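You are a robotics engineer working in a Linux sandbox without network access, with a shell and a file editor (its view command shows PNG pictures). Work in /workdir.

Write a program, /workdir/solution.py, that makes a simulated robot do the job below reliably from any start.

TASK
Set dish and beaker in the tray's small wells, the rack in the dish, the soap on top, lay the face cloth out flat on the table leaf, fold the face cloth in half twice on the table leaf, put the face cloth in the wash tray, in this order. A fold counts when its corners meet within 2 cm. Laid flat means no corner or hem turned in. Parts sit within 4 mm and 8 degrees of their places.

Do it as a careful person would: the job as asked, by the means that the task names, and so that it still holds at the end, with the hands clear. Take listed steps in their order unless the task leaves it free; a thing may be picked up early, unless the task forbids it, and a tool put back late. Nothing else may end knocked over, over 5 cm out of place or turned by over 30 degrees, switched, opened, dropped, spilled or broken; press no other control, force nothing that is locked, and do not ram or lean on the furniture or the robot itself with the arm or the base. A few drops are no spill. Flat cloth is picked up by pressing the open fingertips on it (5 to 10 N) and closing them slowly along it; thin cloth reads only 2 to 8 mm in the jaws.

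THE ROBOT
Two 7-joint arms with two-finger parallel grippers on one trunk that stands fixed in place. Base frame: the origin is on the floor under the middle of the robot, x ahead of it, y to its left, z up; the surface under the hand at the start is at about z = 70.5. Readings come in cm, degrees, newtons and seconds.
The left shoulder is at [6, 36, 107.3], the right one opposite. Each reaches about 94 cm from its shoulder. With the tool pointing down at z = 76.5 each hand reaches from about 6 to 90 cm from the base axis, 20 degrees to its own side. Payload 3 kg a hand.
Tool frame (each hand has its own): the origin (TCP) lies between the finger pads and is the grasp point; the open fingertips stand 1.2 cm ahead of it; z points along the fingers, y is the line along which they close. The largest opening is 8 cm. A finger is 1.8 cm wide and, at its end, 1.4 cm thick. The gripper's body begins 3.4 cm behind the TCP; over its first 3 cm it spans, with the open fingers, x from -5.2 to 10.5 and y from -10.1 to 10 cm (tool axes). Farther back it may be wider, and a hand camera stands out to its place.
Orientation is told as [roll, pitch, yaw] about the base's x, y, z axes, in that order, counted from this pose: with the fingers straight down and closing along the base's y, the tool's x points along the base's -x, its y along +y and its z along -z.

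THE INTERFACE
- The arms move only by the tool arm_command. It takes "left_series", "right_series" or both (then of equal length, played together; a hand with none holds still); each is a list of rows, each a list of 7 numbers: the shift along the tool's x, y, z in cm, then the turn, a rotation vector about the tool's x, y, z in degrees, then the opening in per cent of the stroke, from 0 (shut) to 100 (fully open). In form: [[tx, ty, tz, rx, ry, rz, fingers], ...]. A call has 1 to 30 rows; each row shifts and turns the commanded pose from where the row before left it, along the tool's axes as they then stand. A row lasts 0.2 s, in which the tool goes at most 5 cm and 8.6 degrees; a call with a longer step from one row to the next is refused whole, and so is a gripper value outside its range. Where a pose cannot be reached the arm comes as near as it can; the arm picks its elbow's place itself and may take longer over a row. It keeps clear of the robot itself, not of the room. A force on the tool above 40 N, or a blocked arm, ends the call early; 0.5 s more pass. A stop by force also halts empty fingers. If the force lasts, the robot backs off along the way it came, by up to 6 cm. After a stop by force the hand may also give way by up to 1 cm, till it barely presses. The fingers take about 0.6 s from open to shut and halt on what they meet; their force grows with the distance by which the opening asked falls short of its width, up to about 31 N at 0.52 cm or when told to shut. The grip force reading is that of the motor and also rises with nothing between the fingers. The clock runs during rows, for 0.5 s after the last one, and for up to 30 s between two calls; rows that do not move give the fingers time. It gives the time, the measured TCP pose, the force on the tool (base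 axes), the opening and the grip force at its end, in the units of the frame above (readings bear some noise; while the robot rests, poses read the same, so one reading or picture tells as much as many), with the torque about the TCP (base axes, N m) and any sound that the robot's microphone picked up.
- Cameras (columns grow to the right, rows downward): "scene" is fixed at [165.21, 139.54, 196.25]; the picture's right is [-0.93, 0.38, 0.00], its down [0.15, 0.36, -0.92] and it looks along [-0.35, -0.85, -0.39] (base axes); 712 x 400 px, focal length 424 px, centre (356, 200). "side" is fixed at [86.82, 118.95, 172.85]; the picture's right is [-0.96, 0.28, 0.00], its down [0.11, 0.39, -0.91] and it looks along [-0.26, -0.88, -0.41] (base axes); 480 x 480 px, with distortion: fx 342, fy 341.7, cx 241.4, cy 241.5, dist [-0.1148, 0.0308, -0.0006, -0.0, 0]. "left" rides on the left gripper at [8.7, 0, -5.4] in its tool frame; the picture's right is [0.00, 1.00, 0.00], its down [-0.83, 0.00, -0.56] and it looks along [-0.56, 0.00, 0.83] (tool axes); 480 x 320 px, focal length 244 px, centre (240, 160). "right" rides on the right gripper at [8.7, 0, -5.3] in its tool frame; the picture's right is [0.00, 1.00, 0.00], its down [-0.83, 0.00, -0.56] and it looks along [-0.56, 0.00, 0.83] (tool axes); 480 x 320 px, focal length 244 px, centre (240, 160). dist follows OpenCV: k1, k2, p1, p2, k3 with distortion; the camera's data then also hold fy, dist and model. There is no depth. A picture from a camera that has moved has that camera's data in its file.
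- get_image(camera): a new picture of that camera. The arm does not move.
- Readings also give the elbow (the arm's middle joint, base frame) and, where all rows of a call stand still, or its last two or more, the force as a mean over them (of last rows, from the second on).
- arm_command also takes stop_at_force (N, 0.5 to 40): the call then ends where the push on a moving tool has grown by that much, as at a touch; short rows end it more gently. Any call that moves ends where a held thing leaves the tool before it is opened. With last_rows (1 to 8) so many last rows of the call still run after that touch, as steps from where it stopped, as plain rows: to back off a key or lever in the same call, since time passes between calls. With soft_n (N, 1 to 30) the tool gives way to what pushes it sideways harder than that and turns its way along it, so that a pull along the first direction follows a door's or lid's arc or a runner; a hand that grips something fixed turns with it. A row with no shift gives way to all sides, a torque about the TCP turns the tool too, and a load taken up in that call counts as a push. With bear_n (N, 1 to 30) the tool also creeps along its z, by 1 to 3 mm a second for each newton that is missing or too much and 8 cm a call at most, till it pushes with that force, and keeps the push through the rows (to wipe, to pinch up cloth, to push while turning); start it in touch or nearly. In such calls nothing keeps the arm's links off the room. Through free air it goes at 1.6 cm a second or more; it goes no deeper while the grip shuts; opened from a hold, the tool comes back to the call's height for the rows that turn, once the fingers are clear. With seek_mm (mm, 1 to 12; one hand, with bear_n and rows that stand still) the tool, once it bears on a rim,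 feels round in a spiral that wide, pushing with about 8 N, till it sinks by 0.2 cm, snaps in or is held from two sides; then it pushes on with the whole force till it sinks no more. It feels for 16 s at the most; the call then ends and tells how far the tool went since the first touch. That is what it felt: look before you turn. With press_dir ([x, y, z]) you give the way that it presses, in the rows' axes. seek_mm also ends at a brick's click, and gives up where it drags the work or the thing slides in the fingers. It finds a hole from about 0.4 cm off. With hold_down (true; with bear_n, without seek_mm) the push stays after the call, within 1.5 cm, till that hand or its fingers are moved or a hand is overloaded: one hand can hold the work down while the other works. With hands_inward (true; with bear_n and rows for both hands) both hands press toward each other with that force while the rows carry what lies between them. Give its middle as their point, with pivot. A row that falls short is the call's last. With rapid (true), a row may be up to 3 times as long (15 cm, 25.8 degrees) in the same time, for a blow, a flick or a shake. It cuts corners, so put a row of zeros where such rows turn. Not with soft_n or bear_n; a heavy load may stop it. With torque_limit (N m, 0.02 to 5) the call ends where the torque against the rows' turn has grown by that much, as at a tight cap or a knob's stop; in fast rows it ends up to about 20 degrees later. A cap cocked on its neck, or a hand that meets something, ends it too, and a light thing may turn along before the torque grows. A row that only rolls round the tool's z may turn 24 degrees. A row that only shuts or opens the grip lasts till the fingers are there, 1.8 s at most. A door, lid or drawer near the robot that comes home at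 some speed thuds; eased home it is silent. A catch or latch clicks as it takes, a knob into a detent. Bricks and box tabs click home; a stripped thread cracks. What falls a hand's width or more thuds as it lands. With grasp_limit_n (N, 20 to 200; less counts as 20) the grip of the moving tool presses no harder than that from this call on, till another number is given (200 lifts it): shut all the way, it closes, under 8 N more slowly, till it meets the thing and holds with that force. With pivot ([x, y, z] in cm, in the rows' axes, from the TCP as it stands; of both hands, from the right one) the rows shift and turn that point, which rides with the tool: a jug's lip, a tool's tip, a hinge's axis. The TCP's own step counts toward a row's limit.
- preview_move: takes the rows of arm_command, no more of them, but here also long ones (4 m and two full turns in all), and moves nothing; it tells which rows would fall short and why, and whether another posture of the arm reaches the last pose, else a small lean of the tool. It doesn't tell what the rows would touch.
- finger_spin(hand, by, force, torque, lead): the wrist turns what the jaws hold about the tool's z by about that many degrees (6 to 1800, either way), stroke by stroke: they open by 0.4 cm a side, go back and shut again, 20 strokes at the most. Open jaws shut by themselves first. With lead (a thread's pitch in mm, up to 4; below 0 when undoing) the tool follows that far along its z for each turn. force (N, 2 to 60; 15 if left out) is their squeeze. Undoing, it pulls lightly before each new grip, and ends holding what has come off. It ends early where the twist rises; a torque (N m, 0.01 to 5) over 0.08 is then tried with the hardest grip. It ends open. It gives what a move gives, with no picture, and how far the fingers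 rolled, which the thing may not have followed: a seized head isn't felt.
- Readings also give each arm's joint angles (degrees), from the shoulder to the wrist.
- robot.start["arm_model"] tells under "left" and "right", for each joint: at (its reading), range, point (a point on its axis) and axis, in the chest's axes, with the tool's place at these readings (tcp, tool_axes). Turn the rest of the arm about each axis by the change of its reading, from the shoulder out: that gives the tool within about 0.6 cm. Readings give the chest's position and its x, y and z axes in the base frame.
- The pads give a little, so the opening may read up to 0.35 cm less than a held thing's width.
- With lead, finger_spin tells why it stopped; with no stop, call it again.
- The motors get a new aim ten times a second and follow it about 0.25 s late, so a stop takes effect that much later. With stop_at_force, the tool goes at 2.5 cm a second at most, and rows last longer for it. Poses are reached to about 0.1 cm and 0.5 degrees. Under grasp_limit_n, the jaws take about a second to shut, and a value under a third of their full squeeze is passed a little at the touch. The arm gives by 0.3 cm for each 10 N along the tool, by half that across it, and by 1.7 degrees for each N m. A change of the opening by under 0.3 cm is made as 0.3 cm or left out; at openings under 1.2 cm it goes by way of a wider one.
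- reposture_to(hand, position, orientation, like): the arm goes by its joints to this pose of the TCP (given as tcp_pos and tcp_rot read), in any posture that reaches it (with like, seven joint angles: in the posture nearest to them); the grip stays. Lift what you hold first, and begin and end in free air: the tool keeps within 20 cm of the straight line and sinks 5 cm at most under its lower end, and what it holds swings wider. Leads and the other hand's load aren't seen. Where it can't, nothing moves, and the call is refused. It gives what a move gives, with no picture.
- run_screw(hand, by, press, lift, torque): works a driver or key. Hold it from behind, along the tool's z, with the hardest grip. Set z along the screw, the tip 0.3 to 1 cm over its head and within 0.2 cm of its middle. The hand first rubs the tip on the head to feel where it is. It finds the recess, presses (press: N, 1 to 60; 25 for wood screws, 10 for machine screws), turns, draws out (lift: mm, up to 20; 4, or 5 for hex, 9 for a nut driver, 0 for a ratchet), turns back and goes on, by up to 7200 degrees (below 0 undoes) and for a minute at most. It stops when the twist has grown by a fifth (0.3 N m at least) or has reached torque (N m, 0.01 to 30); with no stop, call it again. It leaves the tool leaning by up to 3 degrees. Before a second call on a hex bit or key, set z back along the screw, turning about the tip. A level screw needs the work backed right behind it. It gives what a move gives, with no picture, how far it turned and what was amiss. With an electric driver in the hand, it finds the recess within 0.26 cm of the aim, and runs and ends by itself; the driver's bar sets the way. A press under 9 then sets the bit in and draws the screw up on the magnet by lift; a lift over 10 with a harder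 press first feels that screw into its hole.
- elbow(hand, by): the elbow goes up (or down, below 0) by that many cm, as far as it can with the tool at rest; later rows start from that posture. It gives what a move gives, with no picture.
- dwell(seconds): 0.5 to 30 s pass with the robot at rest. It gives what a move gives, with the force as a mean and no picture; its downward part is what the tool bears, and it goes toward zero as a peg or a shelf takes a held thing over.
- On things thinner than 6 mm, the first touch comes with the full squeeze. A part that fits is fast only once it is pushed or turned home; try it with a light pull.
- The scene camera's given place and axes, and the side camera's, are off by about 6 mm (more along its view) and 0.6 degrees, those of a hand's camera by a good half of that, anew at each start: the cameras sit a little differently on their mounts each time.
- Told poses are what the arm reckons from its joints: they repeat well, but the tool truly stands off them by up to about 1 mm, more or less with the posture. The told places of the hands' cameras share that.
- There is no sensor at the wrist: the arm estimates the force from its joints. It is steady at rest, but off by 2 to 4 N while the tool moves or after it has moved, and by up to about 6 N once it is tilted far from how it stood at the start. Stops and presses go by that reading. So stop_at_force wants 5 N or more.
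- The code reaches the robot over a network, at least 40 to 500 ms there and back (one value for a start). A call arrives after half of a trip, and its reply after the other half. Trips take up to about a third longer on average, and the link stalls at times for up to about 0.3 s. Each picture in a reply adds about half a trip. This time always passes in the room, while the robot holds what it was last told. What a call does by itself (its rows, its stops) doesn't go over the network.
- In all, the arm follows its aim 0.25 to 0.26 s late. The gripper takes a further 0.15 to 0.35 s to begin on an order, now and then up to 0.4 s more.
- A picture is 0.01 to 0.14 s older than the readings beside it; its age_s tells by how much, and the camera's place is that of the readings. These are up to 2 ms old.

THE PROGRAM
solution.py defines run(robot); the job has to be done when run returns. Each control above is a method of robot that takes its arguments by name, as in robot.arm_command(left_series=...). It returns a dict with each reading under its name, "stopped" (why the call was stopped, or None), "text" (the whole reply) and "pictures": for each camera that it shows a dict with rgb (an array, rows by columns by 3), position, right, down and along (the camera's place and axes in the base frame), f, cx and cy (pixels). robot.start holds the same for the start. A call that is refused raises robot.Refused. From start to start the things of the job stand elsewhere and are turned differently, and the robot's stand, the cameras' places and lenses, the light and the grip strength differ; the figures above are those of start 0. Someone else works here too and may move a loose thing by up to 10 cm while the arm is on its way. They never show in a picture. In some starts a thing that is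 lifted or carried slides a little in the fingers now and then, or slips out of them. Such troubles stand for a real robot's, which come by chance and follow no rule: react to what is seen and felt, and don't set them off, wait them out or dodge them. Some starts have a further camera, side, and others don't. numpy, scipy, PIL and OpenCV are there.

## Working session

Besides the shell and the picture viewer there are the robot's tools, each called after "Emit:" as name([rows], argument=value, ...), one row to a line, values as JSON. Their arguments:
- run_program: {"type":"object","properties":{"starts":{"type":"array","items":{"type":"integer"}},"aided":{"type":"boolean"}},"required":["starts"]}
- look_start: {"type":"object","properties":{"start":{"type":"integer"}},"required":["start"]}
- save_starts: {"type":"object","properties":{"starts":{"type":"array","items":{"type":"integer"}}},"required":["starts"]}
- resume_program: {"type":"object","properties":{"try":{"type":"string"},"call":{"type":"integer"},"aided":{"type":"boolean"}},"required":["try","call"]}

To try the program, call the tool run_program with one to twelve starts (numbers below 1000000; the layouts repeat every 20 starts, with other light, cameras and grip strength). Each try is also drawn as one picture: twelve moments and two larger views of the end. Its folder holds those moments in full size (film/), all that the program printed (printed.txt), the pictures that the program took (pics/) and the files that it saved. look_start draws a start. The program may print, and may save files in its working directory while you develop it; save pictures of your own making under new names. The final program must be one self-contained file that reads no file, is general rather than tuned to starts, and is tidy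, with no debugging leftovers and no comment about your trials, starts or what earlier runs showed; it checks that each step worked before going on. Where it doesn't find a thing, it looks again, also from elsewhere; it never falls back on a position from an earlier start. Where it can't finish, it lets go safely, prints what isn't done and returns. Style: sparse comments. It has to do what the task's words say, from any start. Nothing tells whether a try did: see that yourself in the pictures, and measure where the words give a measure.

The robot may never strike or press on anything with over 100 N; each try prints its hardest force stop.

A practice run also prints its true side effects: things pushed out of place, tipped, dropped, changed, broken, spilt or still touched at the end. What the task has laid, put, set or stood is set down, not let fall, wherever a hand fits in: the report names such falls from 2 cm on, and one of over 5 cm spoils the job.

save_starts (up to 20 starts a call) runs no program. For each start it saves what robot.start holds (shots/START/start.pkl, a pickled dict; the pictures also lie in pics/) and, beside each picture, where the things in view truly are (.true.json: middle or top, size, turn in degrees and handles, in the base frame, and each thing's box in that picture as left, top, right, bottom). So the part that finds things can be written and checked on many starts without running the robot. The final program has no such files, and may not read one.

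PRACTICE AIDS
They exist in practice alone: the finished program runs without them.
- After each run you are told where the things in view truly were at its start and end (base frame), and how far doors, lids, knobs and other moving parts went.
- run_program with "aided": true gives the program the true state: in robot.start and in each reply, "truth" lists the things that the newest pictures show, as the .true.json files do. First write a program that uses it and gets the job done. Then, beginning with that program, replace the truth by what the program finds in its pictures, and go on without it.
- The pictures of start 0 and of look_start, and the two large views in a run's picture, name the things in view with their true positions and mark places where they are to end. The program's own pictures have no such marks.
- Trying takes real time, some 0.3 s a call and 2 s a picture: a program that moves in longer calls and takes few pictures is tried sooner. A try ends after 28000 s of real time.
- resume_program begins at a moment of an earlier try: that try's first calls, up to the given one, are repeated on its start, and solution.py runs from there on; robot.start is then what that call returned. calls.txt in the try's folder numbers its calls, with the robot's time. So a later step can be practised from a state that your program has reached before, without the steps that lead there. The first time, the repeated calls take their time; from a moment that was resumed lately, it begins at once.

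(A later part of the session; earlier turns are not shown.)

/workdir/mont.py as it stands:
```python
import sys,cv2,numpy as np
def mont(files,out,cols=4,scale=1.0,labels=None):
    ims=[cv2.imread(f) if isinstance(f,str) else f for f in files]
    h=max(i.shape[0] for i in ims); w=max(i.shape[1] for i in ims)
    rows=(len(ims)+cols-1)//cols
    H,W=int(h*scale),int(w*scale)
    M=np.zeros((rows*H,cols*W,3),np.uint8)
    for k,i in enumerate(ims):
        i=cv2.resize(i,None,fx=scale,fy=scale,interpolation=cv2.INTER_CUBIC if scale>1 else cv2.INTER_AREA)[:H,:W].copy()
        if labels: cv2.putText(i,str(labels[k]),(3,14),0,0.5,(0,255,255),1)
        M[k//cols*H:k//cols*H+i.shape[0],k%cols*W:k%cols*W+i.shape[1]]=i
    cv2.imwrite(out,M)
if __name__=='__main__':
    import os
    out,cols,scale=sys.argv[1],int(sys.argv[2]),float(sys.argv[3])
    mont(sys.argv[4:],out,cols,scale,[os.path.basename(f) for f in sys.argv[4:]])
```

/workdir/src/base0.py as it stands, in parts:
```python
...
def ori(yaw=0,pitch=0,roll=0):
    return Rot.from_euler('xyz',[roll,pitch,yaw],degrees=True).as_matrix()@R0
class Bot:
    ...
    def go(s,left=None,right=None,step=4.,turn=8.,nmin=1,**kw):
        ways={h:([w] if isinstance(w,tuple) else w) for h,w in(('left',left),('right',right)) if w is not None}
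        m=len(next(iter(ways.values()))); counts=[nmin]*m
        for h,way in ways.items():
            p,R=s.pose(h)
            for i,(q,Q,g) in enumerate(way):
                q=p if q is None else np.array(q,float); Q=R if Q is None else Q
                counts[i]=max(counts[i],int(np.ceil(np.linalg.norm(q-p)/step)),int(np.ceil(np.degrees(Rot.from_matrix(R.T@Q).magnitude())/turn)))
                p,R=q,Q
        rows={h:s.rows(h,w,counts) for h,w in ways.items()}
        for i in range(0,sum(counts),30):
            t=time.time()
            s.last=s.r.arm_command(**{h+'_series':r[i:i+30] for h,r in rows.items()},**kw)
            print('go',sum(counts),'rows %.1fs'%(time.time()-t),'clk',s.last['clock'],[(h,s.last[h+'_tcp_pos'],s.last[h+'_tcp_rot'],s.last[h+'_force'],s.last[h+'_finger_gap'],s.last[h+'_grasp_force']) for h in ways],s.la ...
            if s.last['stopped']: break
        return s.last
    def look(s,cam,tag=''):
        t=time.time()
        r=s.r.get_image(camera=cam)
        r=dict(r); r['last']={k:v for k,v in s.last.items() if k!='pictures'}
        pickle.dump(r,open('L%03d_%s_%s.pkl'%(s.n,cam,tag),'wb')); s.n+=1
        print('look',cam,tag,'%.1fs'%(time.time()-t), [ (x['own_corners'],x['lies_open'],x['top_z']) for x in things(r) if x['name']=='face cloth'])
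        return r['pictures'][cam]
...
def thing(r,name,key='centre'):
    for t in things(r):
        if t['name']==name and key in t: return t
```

View /workdir/v/a.png

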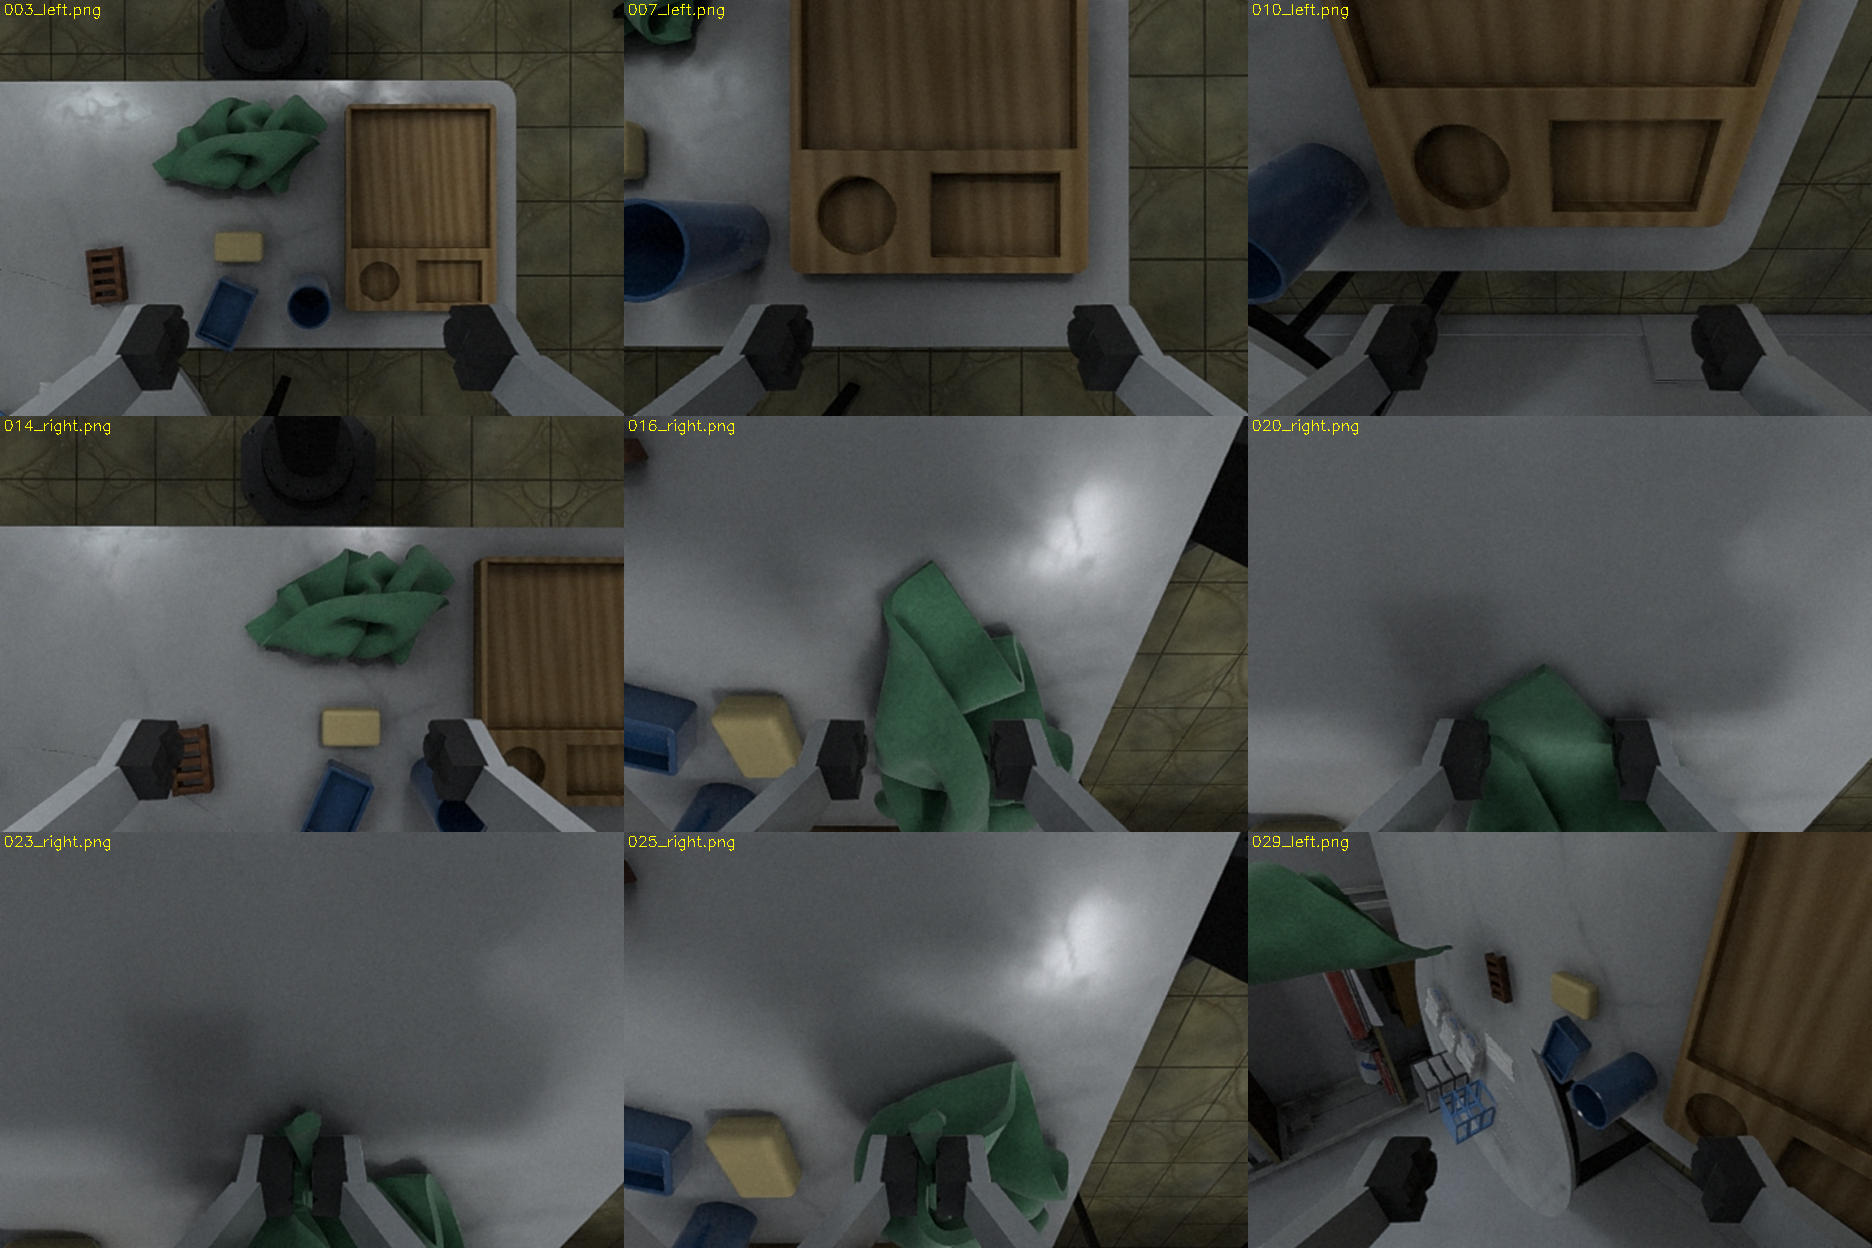

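```bash
cd /workdir; sed -i "s/            print('go',sum/            if VERB: print('go',sum/; s/^R0=/VERB=False\nR0=/" src/base0.py
cat > src/e2.py <<'E'
def pinch(b,h,xy,yaw,op=45):
    b.go(**{h:[((xy[0],xy[1],82),ori(yaw),op),((xy[0],xy[1],73.2),ori(yaw),op)]})
    b.go(**{h:((xy[0],xy[1],71),None,op)},stop_at_force=6,step=0.5)
    r=b.go(**{h:(None,None,0)},nmin=4,bear_n=6)
    print('pinch',r[h+'_tcp_pos'],r[h+'_finger_gap'],r['clock'])
def run(robot):
    b=Bot(robot); t0=time.time()
    tr=thing(robot.start,'wash tray')['centre']; X=tr[0]+1
    cl=thing(robot.start,'face cloth')
    b.go(left=((tr[0],tr[1]+5,105),ori(0,0),100))
    c=np.array(cl['own_corners'][2]); m=np.array(cl['centre'])
    d=(m-c)[:2]; d/=np.linalg.norm(d)
    yaw=np.degrees(np.arctan2(d[1],d[0]))
    pinch(b,'right',c[:2]+2.2*d,yaw)
    y0=tr[1]-28; x=X-7
    b.go(right=[((c[0],c[1]+2,85),None,0),((x,y0,113),ori(90),0)])
    for k,(yw,pt) in enumerate([(90,0),(0,0),(-70,0),(90,-50)]):
        b.go(right=((x,y0,113),ori(yw,pt),0))
        b.go(right=[((x,y0-3,107),None,0),((x,y0-42,77),None,0)],step=3)
        b.go(left=((x+4,y0-12,104),ori(0,34),100))
        b.look('left','drag%d'%k); b.look('right','drag%d'%k)
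        b.go(left=((tr[0],tr[1]+5,105),ori(0,0),100))
        if k<3: b.go(right=[((x,y0-30,100),None,0),((x,y0,113),None,0)])
    print('real',time.time()-t0,'clock',b.last['clock'])
E
cat src/base0.py src/e2.py > solution.py
```

```text
(no output)
```

Emit:
run_program(starts=[1,7,9,14], aided=true)

```text
start 1: the program ran to its end; ended at 85 s after 32 calls; force stops 0; side effects: face cloth is still touched; picture: runs/003_start1/film.png
truly, at the start (base frame, cm): soap dish middle [74.8, 7.8, 71.7], turned -85.0 degrees; soap rack middle [68.0, -8.8, 71.3], turned -35.0 degrees; bar of soap middle [65.7, 5.4, 71.6], turned -103.0 degrees; beaker middle [61.9, 15.4, 74.5], turned -91.0 degrees; face cloth middle [50.7, 6.1, 72.3], its own corners [[44.6, 18.2, 70.8], [43.3, 6.9, 70.9], [57.2, -8.0, 70.8], [52.3, 18.8, 72.1]], 39% lying open; table leaf top [60.5, -14.5, 70.5], turned -90.0 degrees; wash tray top [55.5, 31.5, 71.1], turned -90.0 degrees; wash tray middle [59.5, 31.5, 71.5], turned -90.0 degrees; cotton wipe middle [89.0, -18.3, 70.7], its own corners [[84.9, -23.3, 70.6], [91.4, -24.0, 70.8], [93.0, -13.3, 70.6], [86.5, -12.6, 70.7]], 100% lying open; cotton wipe middle [92.6, -30.3, 72.6], its own corners [[93.1, -34.6, 72.4], [96.3, -28.8, 72.4], [96.4, -28.5, 72.6], [93.2, -34.3, 72.7]], 57% lying open; cotton wipe middle [92.2, -30.1, 72.1], its own corners [[91.7, -25.9, 72.1], [88.5, -31.7, 72.0], [88.4, -31.9, 72.2], [91.6, -26.1, 72.4]], 57% lying open; cotton wipe middle [92.5, -30.4, 71.5], its own corners [[93.1, -34.6, 71.4], [96.2, -28.8, 71.3], [96.3, -28.6, 71.6], [93.2, -34.4, 71.6]], 57% lying open; cotton wipe middle [92.2, -30.2, 71.0], its own corners [[91.7, -26.0, 70.9], [88.5, -31.8, 70.8],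 [88.4, -32.0, 71.1], [91.6, -26.2, 71.1]], 57% lying open; cotton wipe middle [91.9, -39.8, 73.1], its own corners [[91.9, -44.1, 72.9], [95.7, -38.7, 72.9], [95.9, -38.5, 73.2], [92.1, -43.9, 73.2]], 57% lying open
truly, at the end (base frame, cm): soap dish middle [74.8, 7.8, 71.7], turned -85.0 degrees; soap rack middle [68.0, -8.8, 71.3], turned -35.0 degrees; bar of soap middle [65.7, 5.4, 71.6], turned -103.0 degrees; beaker middle [61.9, 15.4, 74.5], turned -91.0 degrees; face cloth middle [52.9, -19.6, 72.0], its own corners [[46.6, 0.2, 70.8], [56.8, -16.3, 71.2], [53.3, -39.4, 74.8], [55.8, -22.1, 70.8]], 55% lying open; table leaf top [60.5, -14.5, 70.5], turned -90.0 degrees; wash tray top [55.5, 31.5, 71.1], turned -90.0 degrees; wash tray middle [59.5, 31.5, 71.5], turned -90.0 degrees; cotton wipe middle [87.0, -47.5, 73.1], its own corners [[86.8, -51.7, 72.9], [90.9, -46.5, 72.9], [91.0, -46.3, 73.4], [87.0, -51.5, 73.2]], 58% lying open; cotton wipe middle [91.9, -39.8, 73.1], its own corners [[91.9, -44.1, 72.9], [95.7, -38.7, 72.9], [95.9, -38.5, 73.2], [92.1, -43.9, 73.2]], 57% lying open; cotton wipe middle [91.4, -51.1, 73.2], its own corners [[91.3, -55.3, 73.4], [95.3, -50.1, 73.2], [95.4, -49.8, 73.4], [91.5, -55.1, 73.7]], 58% lying open; cotton wipe middle [92.6, -30.3, 72.6], its own corners [[93.1, -34.6, 72.4], [96.3, -28.8, 72.4], [96.4, -28.5, 72.6], [93.2, -34.3, 72.7]], 57% lying open; cotton wipe middle [89.0, -18.3, 70.7], its own corners [[84.9, -23.3, 70.6], [91.4, -24.0, 70.8], [93.0, -13.3, 70.6], [86.5, -12.6, 70.7]], 100% lying open; cotton wipe middle [96.5, -43.2, 73.2], its own corners [[96.6, -47.5, 73.4], [100.4, -42.1, 73.4], [100.5, -41.8, 73.6], [96.7, -47.2, 73.7]], 57% lying open; cotton wipe middle [97.4, -33.1, 73.2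], its own corners [[98.0, -37.3, 73.4], [101.1, -31.5, 73.0], [101.2, -31.3, 73.3], [98.1, -37.1, 73.6]], 58% lying open
pinch [56.26, -5.98, 72.07] 0.78 14.2
look left drag0 1.5s [([[51.2, 1.2, 70.8], [55.4, -22.0, 70.7], [53.2, -40.8, 76.1], [54.2, -19.6, 71.0]], 0.63, 76.3)]
look right drag0 1.2s [([[51.2, 1.2, 70.8], [55.4, -22.0, 70.7], [53.2, -40.8, 76.1], [54.2, -19.6, 71.0]], 0.63, 76.3)]
look left drag1 1.8s [([[53.2, -2.0, 70.8], [52.6, -23.6, 70.8], [51.0, -38.2, 76.3], [54.6, -23.3, 70.7]], 0.52, 76.5)]
look right drag1 1.2s [([[53.2, -2.0, 70.8], [52.6, -23.6, 70.8], [51.0, -38.1, 76.3], [54.6, -23.3, 70.7]], 0.52, 76.5)]
look left drag2 1.2s [([[58.9, -5.0, 71.2], [50.0, -25.2, 70.7], [53.0, -36.8, 76.6], [51.5, -30.5, 70.7]], 0.4, 76.6)]
look right drag2 1.4s [([[58.9, -5.0, 71.2], [50.0, -25.2, 70.7], [53.0, -36.8, 76.6], [51.5, -30.5, 70.7]], 0.4, 76.6)]
look left drag3 1.6s [([[46.6, 0.2, 70.8], [56.8, -16.3, 71.2], [53.3, -39.4, 74.8], [55.8, -22.1, 70.8]], 0.55, 77.7)]
look right drag3 2.0s [([[46.6, 0.2, 70.8], [56.8, -16.3, 71.2], [53.3, -39.4, 74.9], [55.8, -22.1, 70.8]], 0.55, 77.7)]
real 390.9858729839325 clock 84.7

start 7: the program ran to its end; ended at 88 s after 32 calls; force stops 0; side effects: face cloth is still touched; picture: runs/003_start7/film.png
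truly, at the start (base frame, cm): soap dish middle [74.1, 12.9, 71.7], turned -83.0 degrees; soap rack middle [68.9, -9.9, 71.3], turned 80.0 degrees; bar of soap middle [66.0, 1.8, 71.6], turned -69.0 degrees; beaker middle [64.3, 11.8, 74.5], turned -82.0 degrees; face cloth middle [52.6, 4.3, 72.4], its own corners [[49.5, 14.5, 70.8], [44.9, 4.6, 70.8], [54.5, -9.8, 70.8], [55.0, 15.6, 72.5]], 34% lying open; table leaf top [60.5, -14.5, 70.5], turned -90.0 degrees; wash tray top [55.5, 31.5, 71.1], turned -90.0 degrees; wash tray middle [59.5, 31.5, 71.5], turned -90.0 degrees
truly, at the end (base frame, cm): soap dish middle [74.1, 12.9, 71.7], turned -83.0 degrees; soap rack middle [68.9, -9.9, 71.3], turned 80.0 degrees; bar of soap middle [66.0, 1.8, 71.6], turned -69.0 degrees; beaker middle [64.3, 11.8, 74.5], turned -82.0 degrees; face cloth middle [54.6, -19.0, 72.3], its own corners [[48.0, 1.1, 71.1], [50.6, -22.2, 71.0], [53.5, -39.0, 75.0], [50.7, -20.1, 70.8]], 39% lying open; table leaf top [60.5, -14.5, 70.5], turned -90.0 degrees; wash tray top [55.5, 31.5, 71.1], turned -90.0 degrees; wash tray middle [59.5, 31.5, 71.5], turned -90.0 degrees; cotton wipe middle [87.0, -47.5, 73.1], its own corners [[86.8, -51.7, 72.9], [90.9, -46.5, 72.9], [91.0, -46.3, 73.4], [87.0, -51.5, 73.2]], 58% lying open; cotton wipe middle [91.9, -39.8, 73.1], its own corners [[91.9, -44.1, 72.9], [95.7, -38.7, 72.9], [95.9, -38.5, 73.2], [92.1, -43.9, 73.2]], 57% lying open; cotton wipe middle [91.4, -51.1, 73.2], its own corners [[91.3, -55.3, 73.4], [95.3, -50.1, 73.2], [95.4, -49.8, 73.4], [91.5, -55.1, 73.7]], 58% lying open; cotton wipe middle [92.6, -30.3, 72.6], its own corners [[93.1, -34.6, 72.4], [96.3, -28.8, 72.4], [96.4, -28.5, 72.6], [93.2, -34.3, 72.7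]], 57% lying open; cotton wipe middle [89.0, -18.3, 70.7], its own corners [[84.9, -23.3, 70.6], [91.4, -24.0, 70.8], [93.0, -13.3, 70.6], [86.5, -12.6, 70.7]], 100% lying open; small drawer middle [94.2, -31.2, 71.9], turned -119.0 degrees; cotton wipe middle [96.5, -43.2, 73.2], its own corners [[96.6, -47.5, 73.4], [100.4, -42.1, 73.4], [100.5, -41.8, 73.6], [96.7, -47.2, 73.7]], 57% lying open; cotton wipe middle [97.4, -33.1, 73.2], its own corners [[98.0, -37.3, 73.4], [101.1, -31.5, 73.0], [101.2, -31.3, 73.3], [98.1, -37.1, 73.6]], 58% lying open
pinch [54.22, -7.67, 72.07] 0.78 13.6
look left drag0 1.9s [([[46.9, 0.9, 71.8], [53.3, -26.3, 70.8], [52.8, -40.7, 76.2], [55.4, -16.9, 70.8]], 0.53, 76.6)]
look right drag0 1.6s [([[46.9, 0.9, 71.8], [53.3, -26.3, 70.8], [52.8, -40.6, 76.2], [55.4, -16.9, 70.8]], 0.53, 76.6)]
look left drag1 2.3s [([[63.0, -2.2, 71.1], [49.4, -21.6, 70.8], [51.4, -37.8, 76.4], [51.0, -20.9, 70.8]], 0.43, 76.6)]
look right drag1 1.8s [([[63.0, -2.2, 71.1], [49.4, -21.6, 70.8], [51.4, -37.9, 76.4], [51.0, -20.9, 70.8]], 0.43, 76.5)]
look left drag2 1.6s [([[59.1, -6.0, 71.1], [56.9, -16.4, 72.3], [52.9, -36.9, 76.7], [54.4, -15.3, 72.5]], 0.33, 76.8)]
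look right drag2 1.8s [([[59.1, -6.0, 71.1], [56.9, -16.4, 72.3], [52.9, -36.9, 76.7], [54.4, -15.3, 72.5]], 0.33, 76.8)]
look left drag3 2.5s [([[48.0, 1.1, 71.1], [50.6, -22.2, 71.0], [53.5, -39.1, 75.0], [50.7, -20.1, 70.8]], 0.39, 77.5)]
look right drag3 2.2s [([[48.0, 1.1, 71.1], [50.6, -22.2, 71.0], [53.5, -39.1, 75.0], [50.7, -20.1, 70.8]], 0.39, 77.5)]
real 408.78784370422363 clock 87.7

start 9: the program ran to its end; ended at 84 s after 32 calls; force stops 0; side effects: face cloth is still touched; picture: runs/003_start9/film.png
truly, at the start (base frame, cm): soap dish middle [74.5, 3.1, 71.7], turned -87.0 degrees; soap rack middle [71.1, -10.3, 71.3], turned -92.0 degrees; bar of soap middle [64.7, -27.7, 71.6], turned 164.0 degrees; beaker middle [65.5, -0.6, 74.5], turned -108.0 degrees; face cloth middle [52.0, -9.5, 72.3], its own corners [[46.8, 2.7, 70.8], [44.0, -9.1, 70.9], [53.6, -23.3, 70.8], [56.1, 2.4, 70.9]], 36% lying open; table leaf top [60.5, -24.5, 70.5], turned -90.0 degrees; wash tray top [55.5, 21.5, 71.1], turned -90.0 degrees; wash tray middle [59.5, 21.5, 71.5], turned -90.0 degrees
truly, at the end (base frame, cm): soap dish middle [74.5, 3.1, 71.7], turned -87.0 degrees; soap rack middle [71.1, -10.3, 71.3], turned -92.0 degrees; bar of soap middle [64.7, -27.7, 71.6], turned 164.0 degrees; beaker middle [65.5, -0.6, 74.5], turned -108.0 degrees; face cloth middle [52.5, -29.5, 71.9], its own corners [[43.3, -10.9, 70.8], [52.8, -30.1, 70.8], [53.6, -49.0, 75.1], [54.2, -29.5, 70.7]], 50% lying open; table leaf top [60.5, -24.5, 70.5], turned -90.0 degrees; wash tray top [55.5, 21.5, 71.1], turned -90.0 degrees; wash tray middle [59.5, 21.5, 71.5], turned -90.0 degrees; cotton wipe middle [87.0, -57.5, 73.1], its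 own corners [[86.8, -61.7, 72.9], [90.9, -56.5, 72.9], [91.0, -56.3, 73.4], [87.0, -61.5, 73.2]], 58% lying open; cotton wipe middle [86.6, -57.4, 71.5], its own corners [[86.7, -53.2, 71.4], [82.7, -58.4, 71.3], [82.5, -58.6, 71.6], [86.5, -53.4, 71.7]], 58% lying open; cotton wipe middle [86.9, -57.6, 71.0], its own corners [[86.8, -61.8, 70.8], [90.8, -56.6, 70.8], [91.0, -56.4, 71.1], [86.9, -61.6, 71.1]], 58% lying open; small drawer middle [88.4, -58.7, 71.9], turned -128.0 degrees; cotton wipe middle [91.9, -49.8, 73.1], its own corners [[91.9, -54.1, 72.9], [95.7, -48.7, 72.9], [95.9, -48.5, 73.2], [92.1, -53.9, 73.2]], 57% lying open; cotton wipe middle [92.6, -40.3, 72.6], its own corners [[93.0, -44.6, 72.4], [96.3, -38.8, 72.4], [96.4, -38.5, 72.6], [93.2, -44.3, 72.7]], 57% lying open; cotton wipe middle [91.4, -61.1, 73.2], its own corners [[91.3, -65.3, 73.4], [95.3, -60.1, 73.2], [95.4, -59.8, 73.4], [91.5, -65.1, 73.7]], 58% lying open; cotton wipe middle [89.0, -28.3, 70.7], its own corners [[84.9, -33.3, 70.6], [91.4, -34.0, 70.8], [93.0, -23.3, 70.6], [86.5, -22.6, 70.7]], 100% lying open
pinch [53.37, -21.11, 72.05] 0.75 13.7
look left drag0 1.7s [([[48.0, -8.8, 70.8], [54.7, -34.2, 70.8], [52.9, -50.8, 76.3], [53.9, -25.5, 70.8]], 0.57, 76.6)]
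look right drag0 1.3s [([[48.0, -8.8, 70.8], [54.7, -34.2, 70.8], [52.9, -50.8, 76.2], [53.9, -25.5, 70.8]], 0.57, 76.6)]
look left drag1 1.7s [([[65.3, -15.6, 70.8], [49.3, -31.2, 70.8], [51.4, -48.0, 76.5], [49.7, -29.5, 71.8]], 0.41, 76.6)]
look right drag1 1.1s [([[65.3, -15.6, 70.8], [49.3, -31.2, 70.8], [51.4, -48.0, 76.5], [49.7, -29.5, 71.8]], 0.41, 76.6)]
look left drag2 1.3s [([[64.3, -16.1, 71.4], [43.3, -29.0, 71.4], [53.2, -46.6, 76.3], [40.1, -31.5, 70.9]], 0.51, 76.4)]
look right drag2 1.4s [([[64.3, -16.1, 71.4], [43.3, -29.0, 71.4], [53.2, -46.6, 76.3], [40.1, -31.5, 70.9]], 0.51, 76.4)]
look left drag3 2.4s [([[43.3, -10.9, 70.8], [52.8, -30.1, 70.8], [53.6, -49.1, 75.1], [54.2, -29.5, 70.7]], 0.51, 77.6)]
look right drag3 2.0s [([[43.3, -10.9, 70.8], [52.8, -30.1, 70.8], [53.6, -49.1, 75.1], [54.2, -29.5, 70.7]], 0.5, 77.6)]
real 437.1937656402588 clock 83.7

start 14: the program ran to its end; ended at 99 s after 32 calls; force stops 0; side effects: face cloth is still touched; picture: runs/003_start14/film.png
truly, at the start (base frame, cm): soap dish middle [59.4, 19.8, 71.7], turned -93.0 degrees; soap rack middle [61.3, 4.8, 71.3], turned -71.0 degrees; bar of soap middle [52.0, 3.1, 71.6], turned -102.0 degrees; beaker middle [49.9, 18.7, 74.5], turned -73.0 degrees; face cloth middle [35.4, 5.5, 72.5], its own corners [[30.0, 17.6, 70.8], [27.6, 6.6, 70.9], [41.9, -8.5, 70.8], [34.7, 14.8, 73.7]], 35% lying open; table leaf top [45.5, -9.5, 70.5], turned -90.0 degrees; wash tray top [40.5, 36.5, 71.1], turned -90.0 degrees; cotton wipe middle [74.0, -13.3, 70.7], its own corners [[69.9, -18.3, 70.6], [76.4, -19.0, 70.8], [78.0, -8.3, 70.6], [71.5, -7.6, 70.7]], 100% lying open; cotton wipe middle [77.6, -25.3, 72.6], its own corners [[78.1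, -29.6, 72.4], [81.3, -23.8, 72.4], [81.4, -23.5, 72.6], [78.2, -29.3, 72.7]], 57% lying open; cotton wipe middle [77.2, -25.1, 72.1], its own corners [[76.7, -20.9, 72.1], [73.5, -26.7, 72.0], [73.4, -26.9, 72.2], [76.6, -21.1, 72.4]], 57% lying open; cotton wipe middle [77.5, -25.4, 71.5], its own corners [[78.1, -29.6, 71.4], [81.2, -23.8, 71.3], [81.3, -23.6, 71.6], [78.2, -29.4, 71.6]], 57% lying open; cotton wipe middle [77.2, -25.2, 71.0], its own corners [[76.7, -21.0, 70.9], [73.5, -26.8, 70.8], [73.4, -27.0, 71.1], [76.6, -21.2, 71.1]], 57% lying open; small drawer middle [79.2, -26.2, 71.9], turned -119.0 degrees; cotton wipe middle [82.4, -28.1, 73.2], its own corners [[83.0, -32.3, 73.4], [86.1, -26.5, 73.0], [86.2, -26.2, 73.3], [83.1, -32.1, 73.6]], 58% lying open; cotton wipe middle [82.1, -27.9, 72.6], its own corners [[81.6, -23.7, 72.4], [78.4, -29.5, 72.4], [78.3, -29.7, 72.7], [81.5, -23.9, 72.6]], 57% lying open; wash tray middle [44.5, 36.5, 71.5], turned -90.0 degrees
truly, at the end (base frame, cm): soap dish middle [59.4, 19.8, 71.7], turned -93.0 degrees; soap rack middle [61.3, 4.8, 71.3], turned -71.0 degrees; bar of soap middle [52.0, 3.1, 71.6], turned -102.0 degrees; beaker middle [49.9, 18.7, 74.5], turned -73.0 degrees; face cloth middle [39.6, -14.4, 72.1], its own corners [[44.7, 0.9, 72.6], [34.4, -13.0, 70.7], [38.8, -33.9, 74.6], [41.6, -13.5, 70.8]], 42% lying open; table leaf top [45.5, -9.5, 70.5], turned -90.0 degrees; wash tray top [40.5, 36.5, 71.1], turned -90.0 degrees; wash tray middle [44.5, 36.5, 71.5], turned -90.0 degrees; cotton wipe middle [72.0, -42.5, 73.1], its own corners [[71.8, -46.7, 72.9], [75.9, -41.5, 72.9], [76.0, -41.3, 73.4], [72.0, -46.5, 73.2]], 58% lying open; cotton wipe middle [76.9, -34.8, 73.1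], its own corners [[76.9, -39.1, 72.9], [80.7, -33.7, 72.9], [80.9, -33.5, 73.2], [77.1, -38.9, 73.2]], 57% lying open; cotton wipe middle [77.6, -25.3, 72.6], its own corners [[78.1, -29.6, 72.4], [81.3, -23.8, 72.4], [81.4, -23.5, 72.6], [78.2, -29.3, 72.7]], 57% lying open; cotton wipe middle [76.4, -46.1, 73.2], its own corners [[76.3, -50.3, 73.4], [80.3, -45.1, 73.2], [80.4, -44.8, 73.4], [76.5, -50.0, 73.7]], 58% lying open; cotton wipe middle [74.0, -13.3, 70.7], its own corners [[69.9, -18.3, 70.6], [76.4, -19.0, 70.8], [78.0, -8.3, 70.6], [71.5, -7.6, 70.7]], 100% lying open; small drawer middle [79.2, -26.2, 71.9], turned -119.0 degrees; cotton wipe middle [81.5, -38.2, 73.2], its own corners [[81.6, -42.5, 73.4], [85.4, -37.1, 73.4], [85.5, -36.8, 73.6], [81.7, -42.2, 73.7]], 57% lying open; cotton wipe middle [82.4, -28.1, 73.2], its own corners [[83.0, -32.3, 73.4], [86.1, -26.5, 73.0], [86.2, -26.2, 73.3], [83.1, -32.1, 73.6]], 58% lying open
pinch [41.05, -6.44, 72.06] 0.74 15.5
look left drag0 3.0s [([[38.7, 6.2, 70.8], [37.8, -17.9, 70.8], [38.4, -35.9, 76.2], [34.9, -12.5, 71.4]], 0.43, 76.2)]
look right drag0 3.0s [([[38.7, 6.2, 70.8], [37.8, -17.9, 70.8], [38.4, -35.9, 76.2], [34.9, -12.5, 71.4]], 0.43, 76.2)]
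look left drag1 4.1s [([[47.0, 0.5, 72.2], [37.6, -17.2, 71.4], [36.1, -33.4, 76.4], [34.2, -16.2, 70.8]], 0.43, 76.7)]
look right drag1 3.6s [([[47.0, 0.5, 72.2], [37.6, -17.2, 71.4], [36.1, -33.4, 76.4], [34.2, -16.2, 70.8]], 0.43, 76.7)]
look left drag2 2.5s [([[29.0, -1.6, 71.1], [50.3, -17.7, 70.8], [37.6, -31.6, 76.2], [35.7, -11.2, 72.2]], 0.45, 76.7)]
look right drag2 2.9s [([[29.0, -1.6, 71.1], [50.3, -17.7, 70.8], [37.6, -31.6, 76.2], [35.7, -11.2, 72.2]], 0.45, 76.7)]
look left drag3 3.3s [([[44.7, 0.9, 72.6], [34.4, -13.0, 70.7], [38.8, -33.9, 74.6], [41.6, -13.5, 70.8]], 0.42, 77.8)]
look right drag3 4.3s [([[44.7, 0.9, 72.6], [34.4, -13.0, 70.7], [38.8, -33.9, 74.6], [41.6, -13.5, 70.8]], 0.42, 77.8)]
real 453.2155520915985 clock 98.7
```

```bash
cd /workdir; cat > lm.py <<'E'
import sys,pickle,glob,os,cv2,numpy as np
from mont import mont
out,cols,scale=sys.argv[1],int(sys.argv[2]),float(sys.argv[3])
ims=[];lab=[]
for f in sys.argv[4:]:
    r=pickle.load(open(f,'rb')); p=next(iter(r['pictures'].values()))
    im=p['rgb'][...,::-1].copy()
    im=np.clip(im*(110/max(40,np.percentile(im,70))),0,255).astype(np.uint8)
    for t in r.get('truth',[]):
        if t['name']=='face cloth':
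            for k,c in enumerate(t['own_corners']):
                d=np.array(c)-p['position']; z=d@p['along']
                if z>0:
                    u=(int(p['cx']+p['f']*(d@p['right'])/z),int(p['cy']+p['f']*(d@p['down'])/z))
                    cv2.circle(im,u,5,(0,0,255),1); cv2.putText(im,str(k),(u[0]+5,u[1]-5),0,0.4,(0,0,255),1)
    ims.append(im); lab.append(os.path.basename(os.path.dirname(f))[4:]+' '+os.path.basename(f)[:-4])
mont(ims,out,cols,scale,lab)
E
python3 lm.py v/a.png 4 1 runs/003_*/L*left*.pkl
```

```text
(no output)
```

View /workdir/v/a.png

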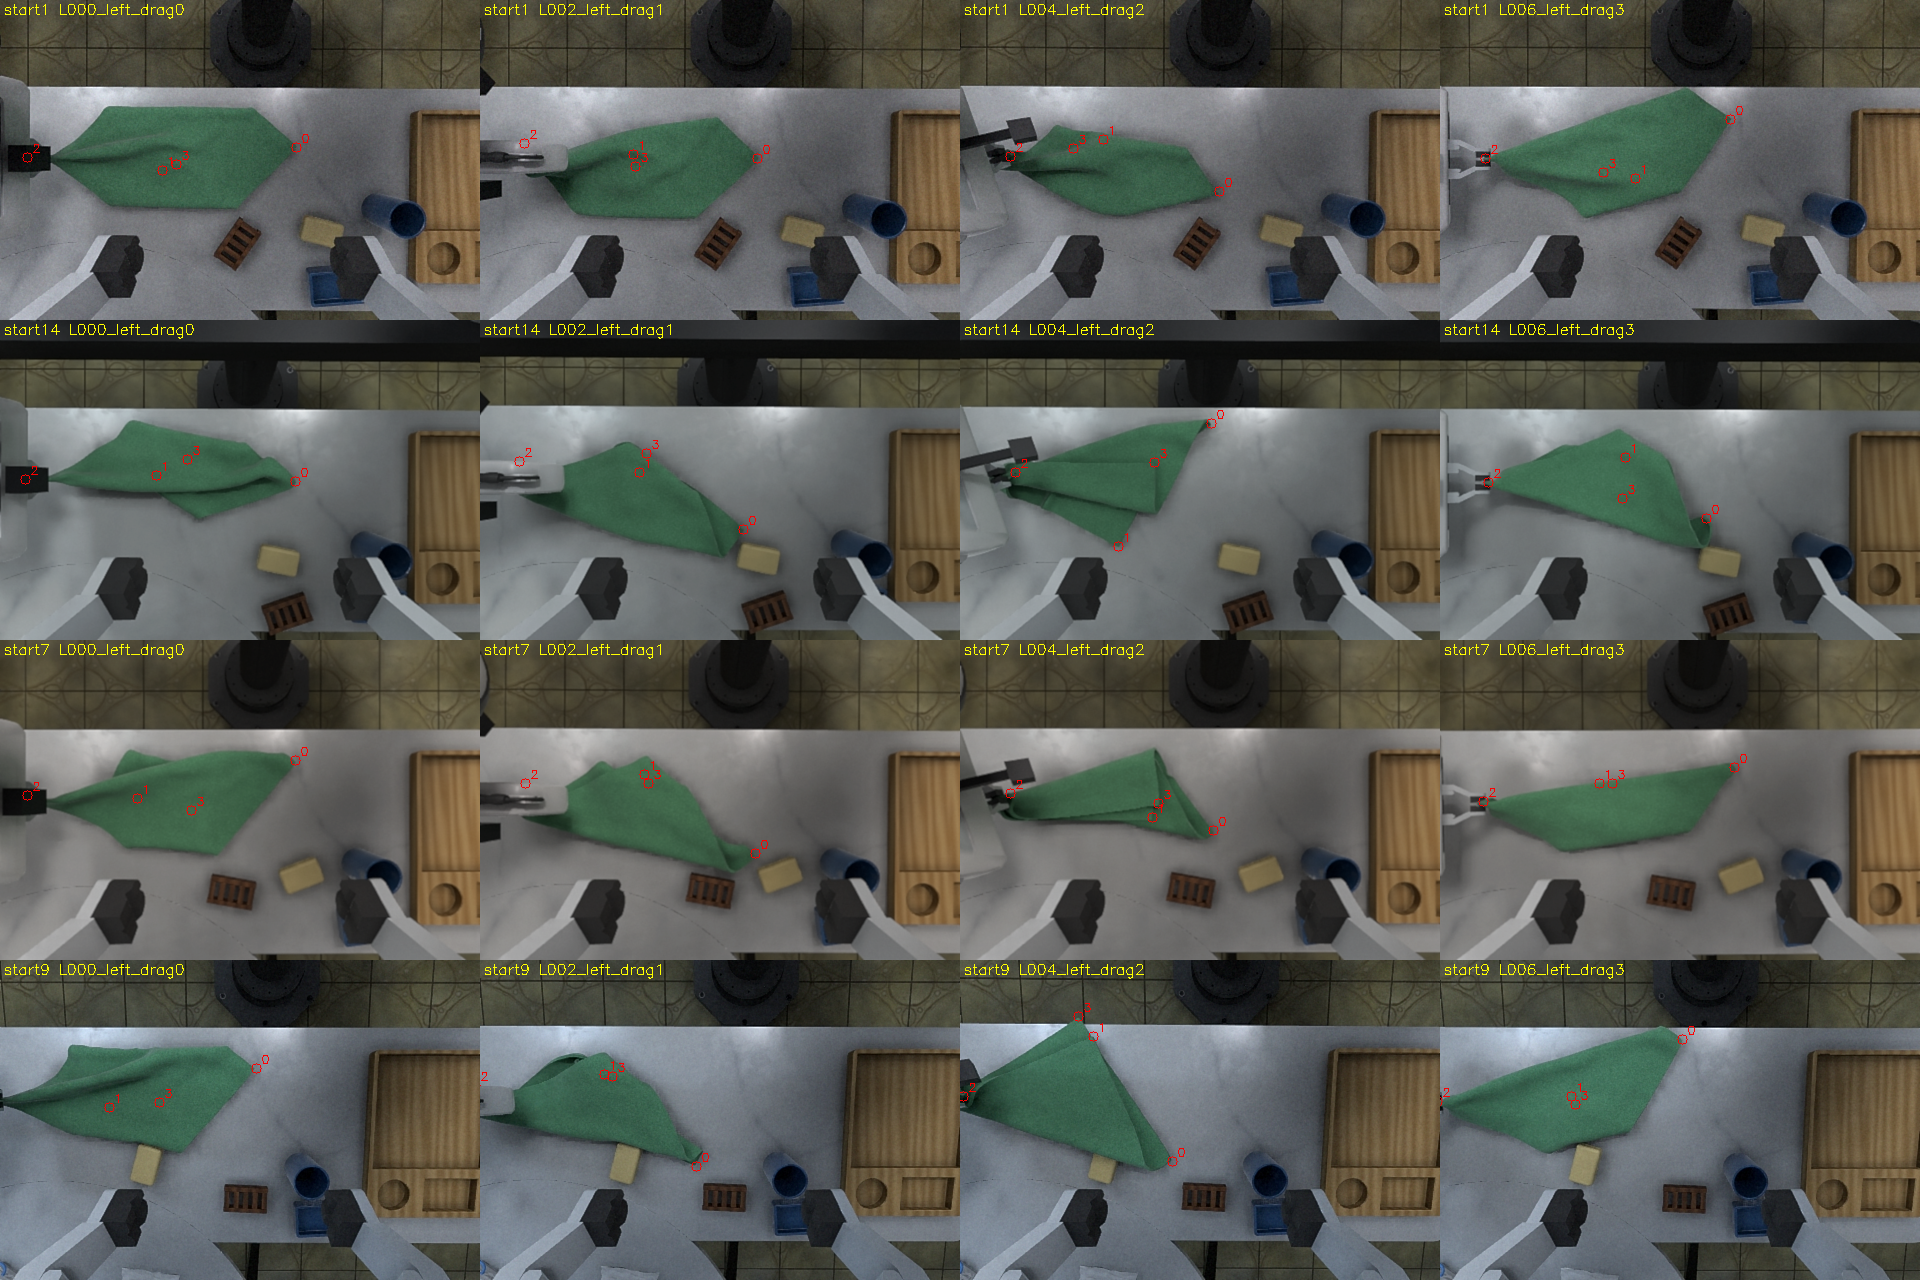

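```bash
cd /workdir
python3 - <<'E'
import pickle,numpy as np
for s in range(20):
    st=pickle.load(open(f'shots/{s}/start.pkl','rb'))
    o=[]
    for h in('left','right'):
        p=st['pictures'][h]; o.append((p['f'],p['cx'],p['cy'],p['rgb'].shape,p.get('dist'),np.round(p['position']-st[h+'_tcp_pos'],2).tolist(),np.round(p['along'],3).tolist()))
    print(s,o)
E
cat > src/e3.py <<'E'
def aim(b,h,pt,yaw,pitch,dist):
    R=ori(yaw,pitch); al=R@np.array([-0.56,0,0.83]); al/=np.linalg.norm(al)
    up=R@np.array([0.83,0,0.56])
    cam=np.array(pt,float)-dist*al-0.12*dist*up
    b.go(**{h:(cam-R@np.array([8.7,0,-5.4]),R,100)})
def run(robot):
    b=Bot(robot); t0=time.time()
    tr=np.array(thing(robot.start,'wash tray')['centre']); X=tr[0]+1
    b.go(right=((45,-45,105),ori(0),100))
    aim(b,'left',tr+[0,-12,0],0,34,42); b.look('left','a')
    aim(b,'left',tr+[2,0,0],0,20,34); b.look('left','b')
    aim(b,'left',tr+[0,0,0],-90,20,30); b.look('left','c')
    aim(b,'left',tr+[0,0,0],-160,5,36); b.look('left','d')
    aim(b,'left',tr+[9,0,0],-90,0,24); b.look('left','e')
    aim(b,'left',tr+[9,0,0],0,20,22); b.look('left','f')
    aim(b,'left',tr+[0,-3,0],70,10,32); b.look('left','g')
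    for n in('soap dish','soap rack','bar of soap','beaker'):
        t=thing(robot.start,n); c=np.array(t['centre'])
        if n=='beaker': c[2]=76
        yw=(t['yaw']+135)%180-135
        aim(b,'left',c,yw,0,21); b.look('left',n.split()[-1])
        if n!='beaker':
            aim(b,'left',c,(yw+90+135)%180-135,0,21); b.look('left',n.split()[-1]+'2')
    print('real',time.time()-t0,'clock',b.last['clock'])
E
sed -i "s/^        print('look',cam/        if VERB or any(k in tag for k in('drag','C')): print('look',cam/" src/base0.py
cat src/base0.py src/e3.py > solution.py
```

```text
0 [(243.6, 240.0, 160.0, (320, 480, 3), None, [-8.69, 0.04, 5.27], [0.562, 0.002, -0.827]), (243.6, 240.0, 160.0, (320, 480, 3), None, [-8.71, -0.05, 5.33], [0.563, 0.002, -0.826])]
1 [(243.6, 240.0, 160.0, (320, 480, 3), None, [-8.63, 0.0, 5.27], [0.561, 0.0, -0.828]), (243.6, 240.0, 160.0, (320, 480, 3), None, [-8.66, 0.07, 5.33], [0.562, 0.0, -0.828])]
2 [(243.6, 240.0, 160.0, (320, 480, 3), None, [-8.67, -0.01, 5.29], [0.559, 0.001, -0.829]), (243.6, 240.0, 160.0, (320, 480, 3), None, [-8.59, -0.04, 5.37], [0.56, -0.001, -0.828])]
3 [(243.6, 240.0, 160.0, (320, 480, 3), None, [-8.67, 0.02, 5.29], [0.562, 0.0, -0.827]), (243.6, 240.0, 160.0, (320, 480, 3), None, [-8.63, -0.06, 5.35], [0.561, 0.0, -0.828])]
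4 [(243.6, 240.0, 160.0, (320, 480, 3), None, [-8.69, -0.04, 5.3], [0.562, 0.0, -0.827]), (243.6, 240.0, 160.0, (320, 480, 3), None, [-8.64, 0.06, 5.33], [0.563, -0.0, -0.826])]
5 [(243.6, 240.0, 160.0, (320, 480, 3), None, [-8.66, -0.03, 5.27], [0.562, 0.0, -0.827]), (243.6, 240.0, 160.0, (320, 480, 3), None, [-8.7, 0.1, 5.35], [0.562, 0.0, -0.827])]
6 [(243.6, 240.0, 160.0, (320, 480, 3), None, [-8.68, 0.01, 5.27], [0.563, 0.0, -0.826]), (243.6, 240.0, 160.0, (320, 480, 3), None, [-8.6, -0.04, 5.35], [0.564, -0.0, -0.826])]
7 [(243.6, 240.0, 160.0, (320, 480, 3), None, [-8.63, 0.01, 5.31], [0.563, 0.001, -0.826]), (243.6, 240.0, 160.0, (320, 480, 3), None, [-8.73, 0.0, 5.34], [0.563, 0.001, -0.827])]
8 [(243.6, 240.0, 160.0, (320, 480, 3), None, [-8.66, -0.03, 5.3], [0.563, -0.001, -0.827]), (243.6, 240.0, 160.0, (320, 480, 3), None, [-8.68, 0.08, 5.36], [0.562, -0.003, -0.827])]
9 [(243.6, 240.0, 160.0, (320, 480, 3), None, [-8.66, -0.03, 5.25], [0.562, -0.0, -0.827]), (243.6, 240.0, 160.0, (320, 480, 3), None, [-8.69, 0.1, 5.35], [0.562, -0.001, -0.827])]
10 [(243.6, 240.0, 160.0, (320, 480, 3), None, [-8.72, 0.01, 5.22], [0.56, 0.001, -0.828]), (243.6, 240.0, 160.0, (320, 480, 3), None, [-8.78, 0.01, 5.35], [0.561, -0.0, -0.828])]
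11 [(243.6, 240.0, 160.0, (320, 480, 3), None, [-8.69, 0.02, 5.29], [0.562, 0.001, -0.827]), (243.6, 240.0, 160.0, (320, 480, 3), None, [-8.6, -0.04, 5.35], [0.562, 0.001, -0.827])]
12 [(243.6, 240.0, 160.0, (320, 480, 3), None, [-8.65, 0.02, 5.26], [0.564, 0.001, -0.826]), (243.6, 240.0, 160.0, (320, 480, 3), None, [-8.69, -0.07, 5.36], [0.563, 0.002, -0.827])]
13 [(243.6, 240.0, 160.0, (320, 480, 3), None, [-8.66, -0.03, 5.26], [0.562, -0.0, -0.827]), (243.6, 240.0, 160.0, (320, 480, 3), None, [-8.59, 0.06, 5.36], [0.562, -0.001, -0.827])]
14 [(243.6, 240.0, 160.0, (320, 480, 3), None, [-8.66, 0.03, 5.29], [0.56, -0.001, -0.828]), (243.6, 240.0, 160.0, (320, 480, 3), None, [-8.7, -0.09, 5.34], [0.562, -0.001, -0.827])]
15 [(243.6, 240.0, 160.0, (320, 480, 3), None, [-8.64, -0.05, 5.29], [0.562, 0.001, -0.827]), (243.6, 240.0, 160.0, (320, 480, 3), None, [-8.6, 0.05, 5.36], [0.561, 0.001, -0.828])]
16 [(243.6, 240.0, 160.0, (320, 480, 3), None, [-8.67, -0.05, 5.25], [0.562, 0.001, -0.827]), (243.6, 240.0, 160.0, (320, 480, 3), None, [-8.64, 0.1, 5.35], [0.562, 0.0, -0.827])]
17 [(243.6, 240.0, 160.0, (320, 480, 3), None, [-8.67, 0.02, 5.29], [0.563, -0.001, -0.826]), (243.6, 240.0, 160.0, (320, 480, 3), None, [-8.65, -0.1, 5.38], [0.563, -0.002, -0.827])]
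18 [(243.6, 240.0, 160.0, (320, 480, 3), None, [-8.69, 0.07, 5.3], [0.562, -0.002, -0.827]), (243.6, 240.0, 160.0, (320, 480, 3), None, [-8.62, 0.03, 5.31], [0.564, -0.0, -0.826])]
19 [(243.6, 240.0, 160.0, (320, 480, 3), None, [-8.63, -0.01, 5.29], [0.562, -0.001, -0.827]), (243.6, 240.0, 160.0, (320, 480, 3), None, [-8.7, 0.09, 5.36], [0.562, -0.002, -0.827])]
```

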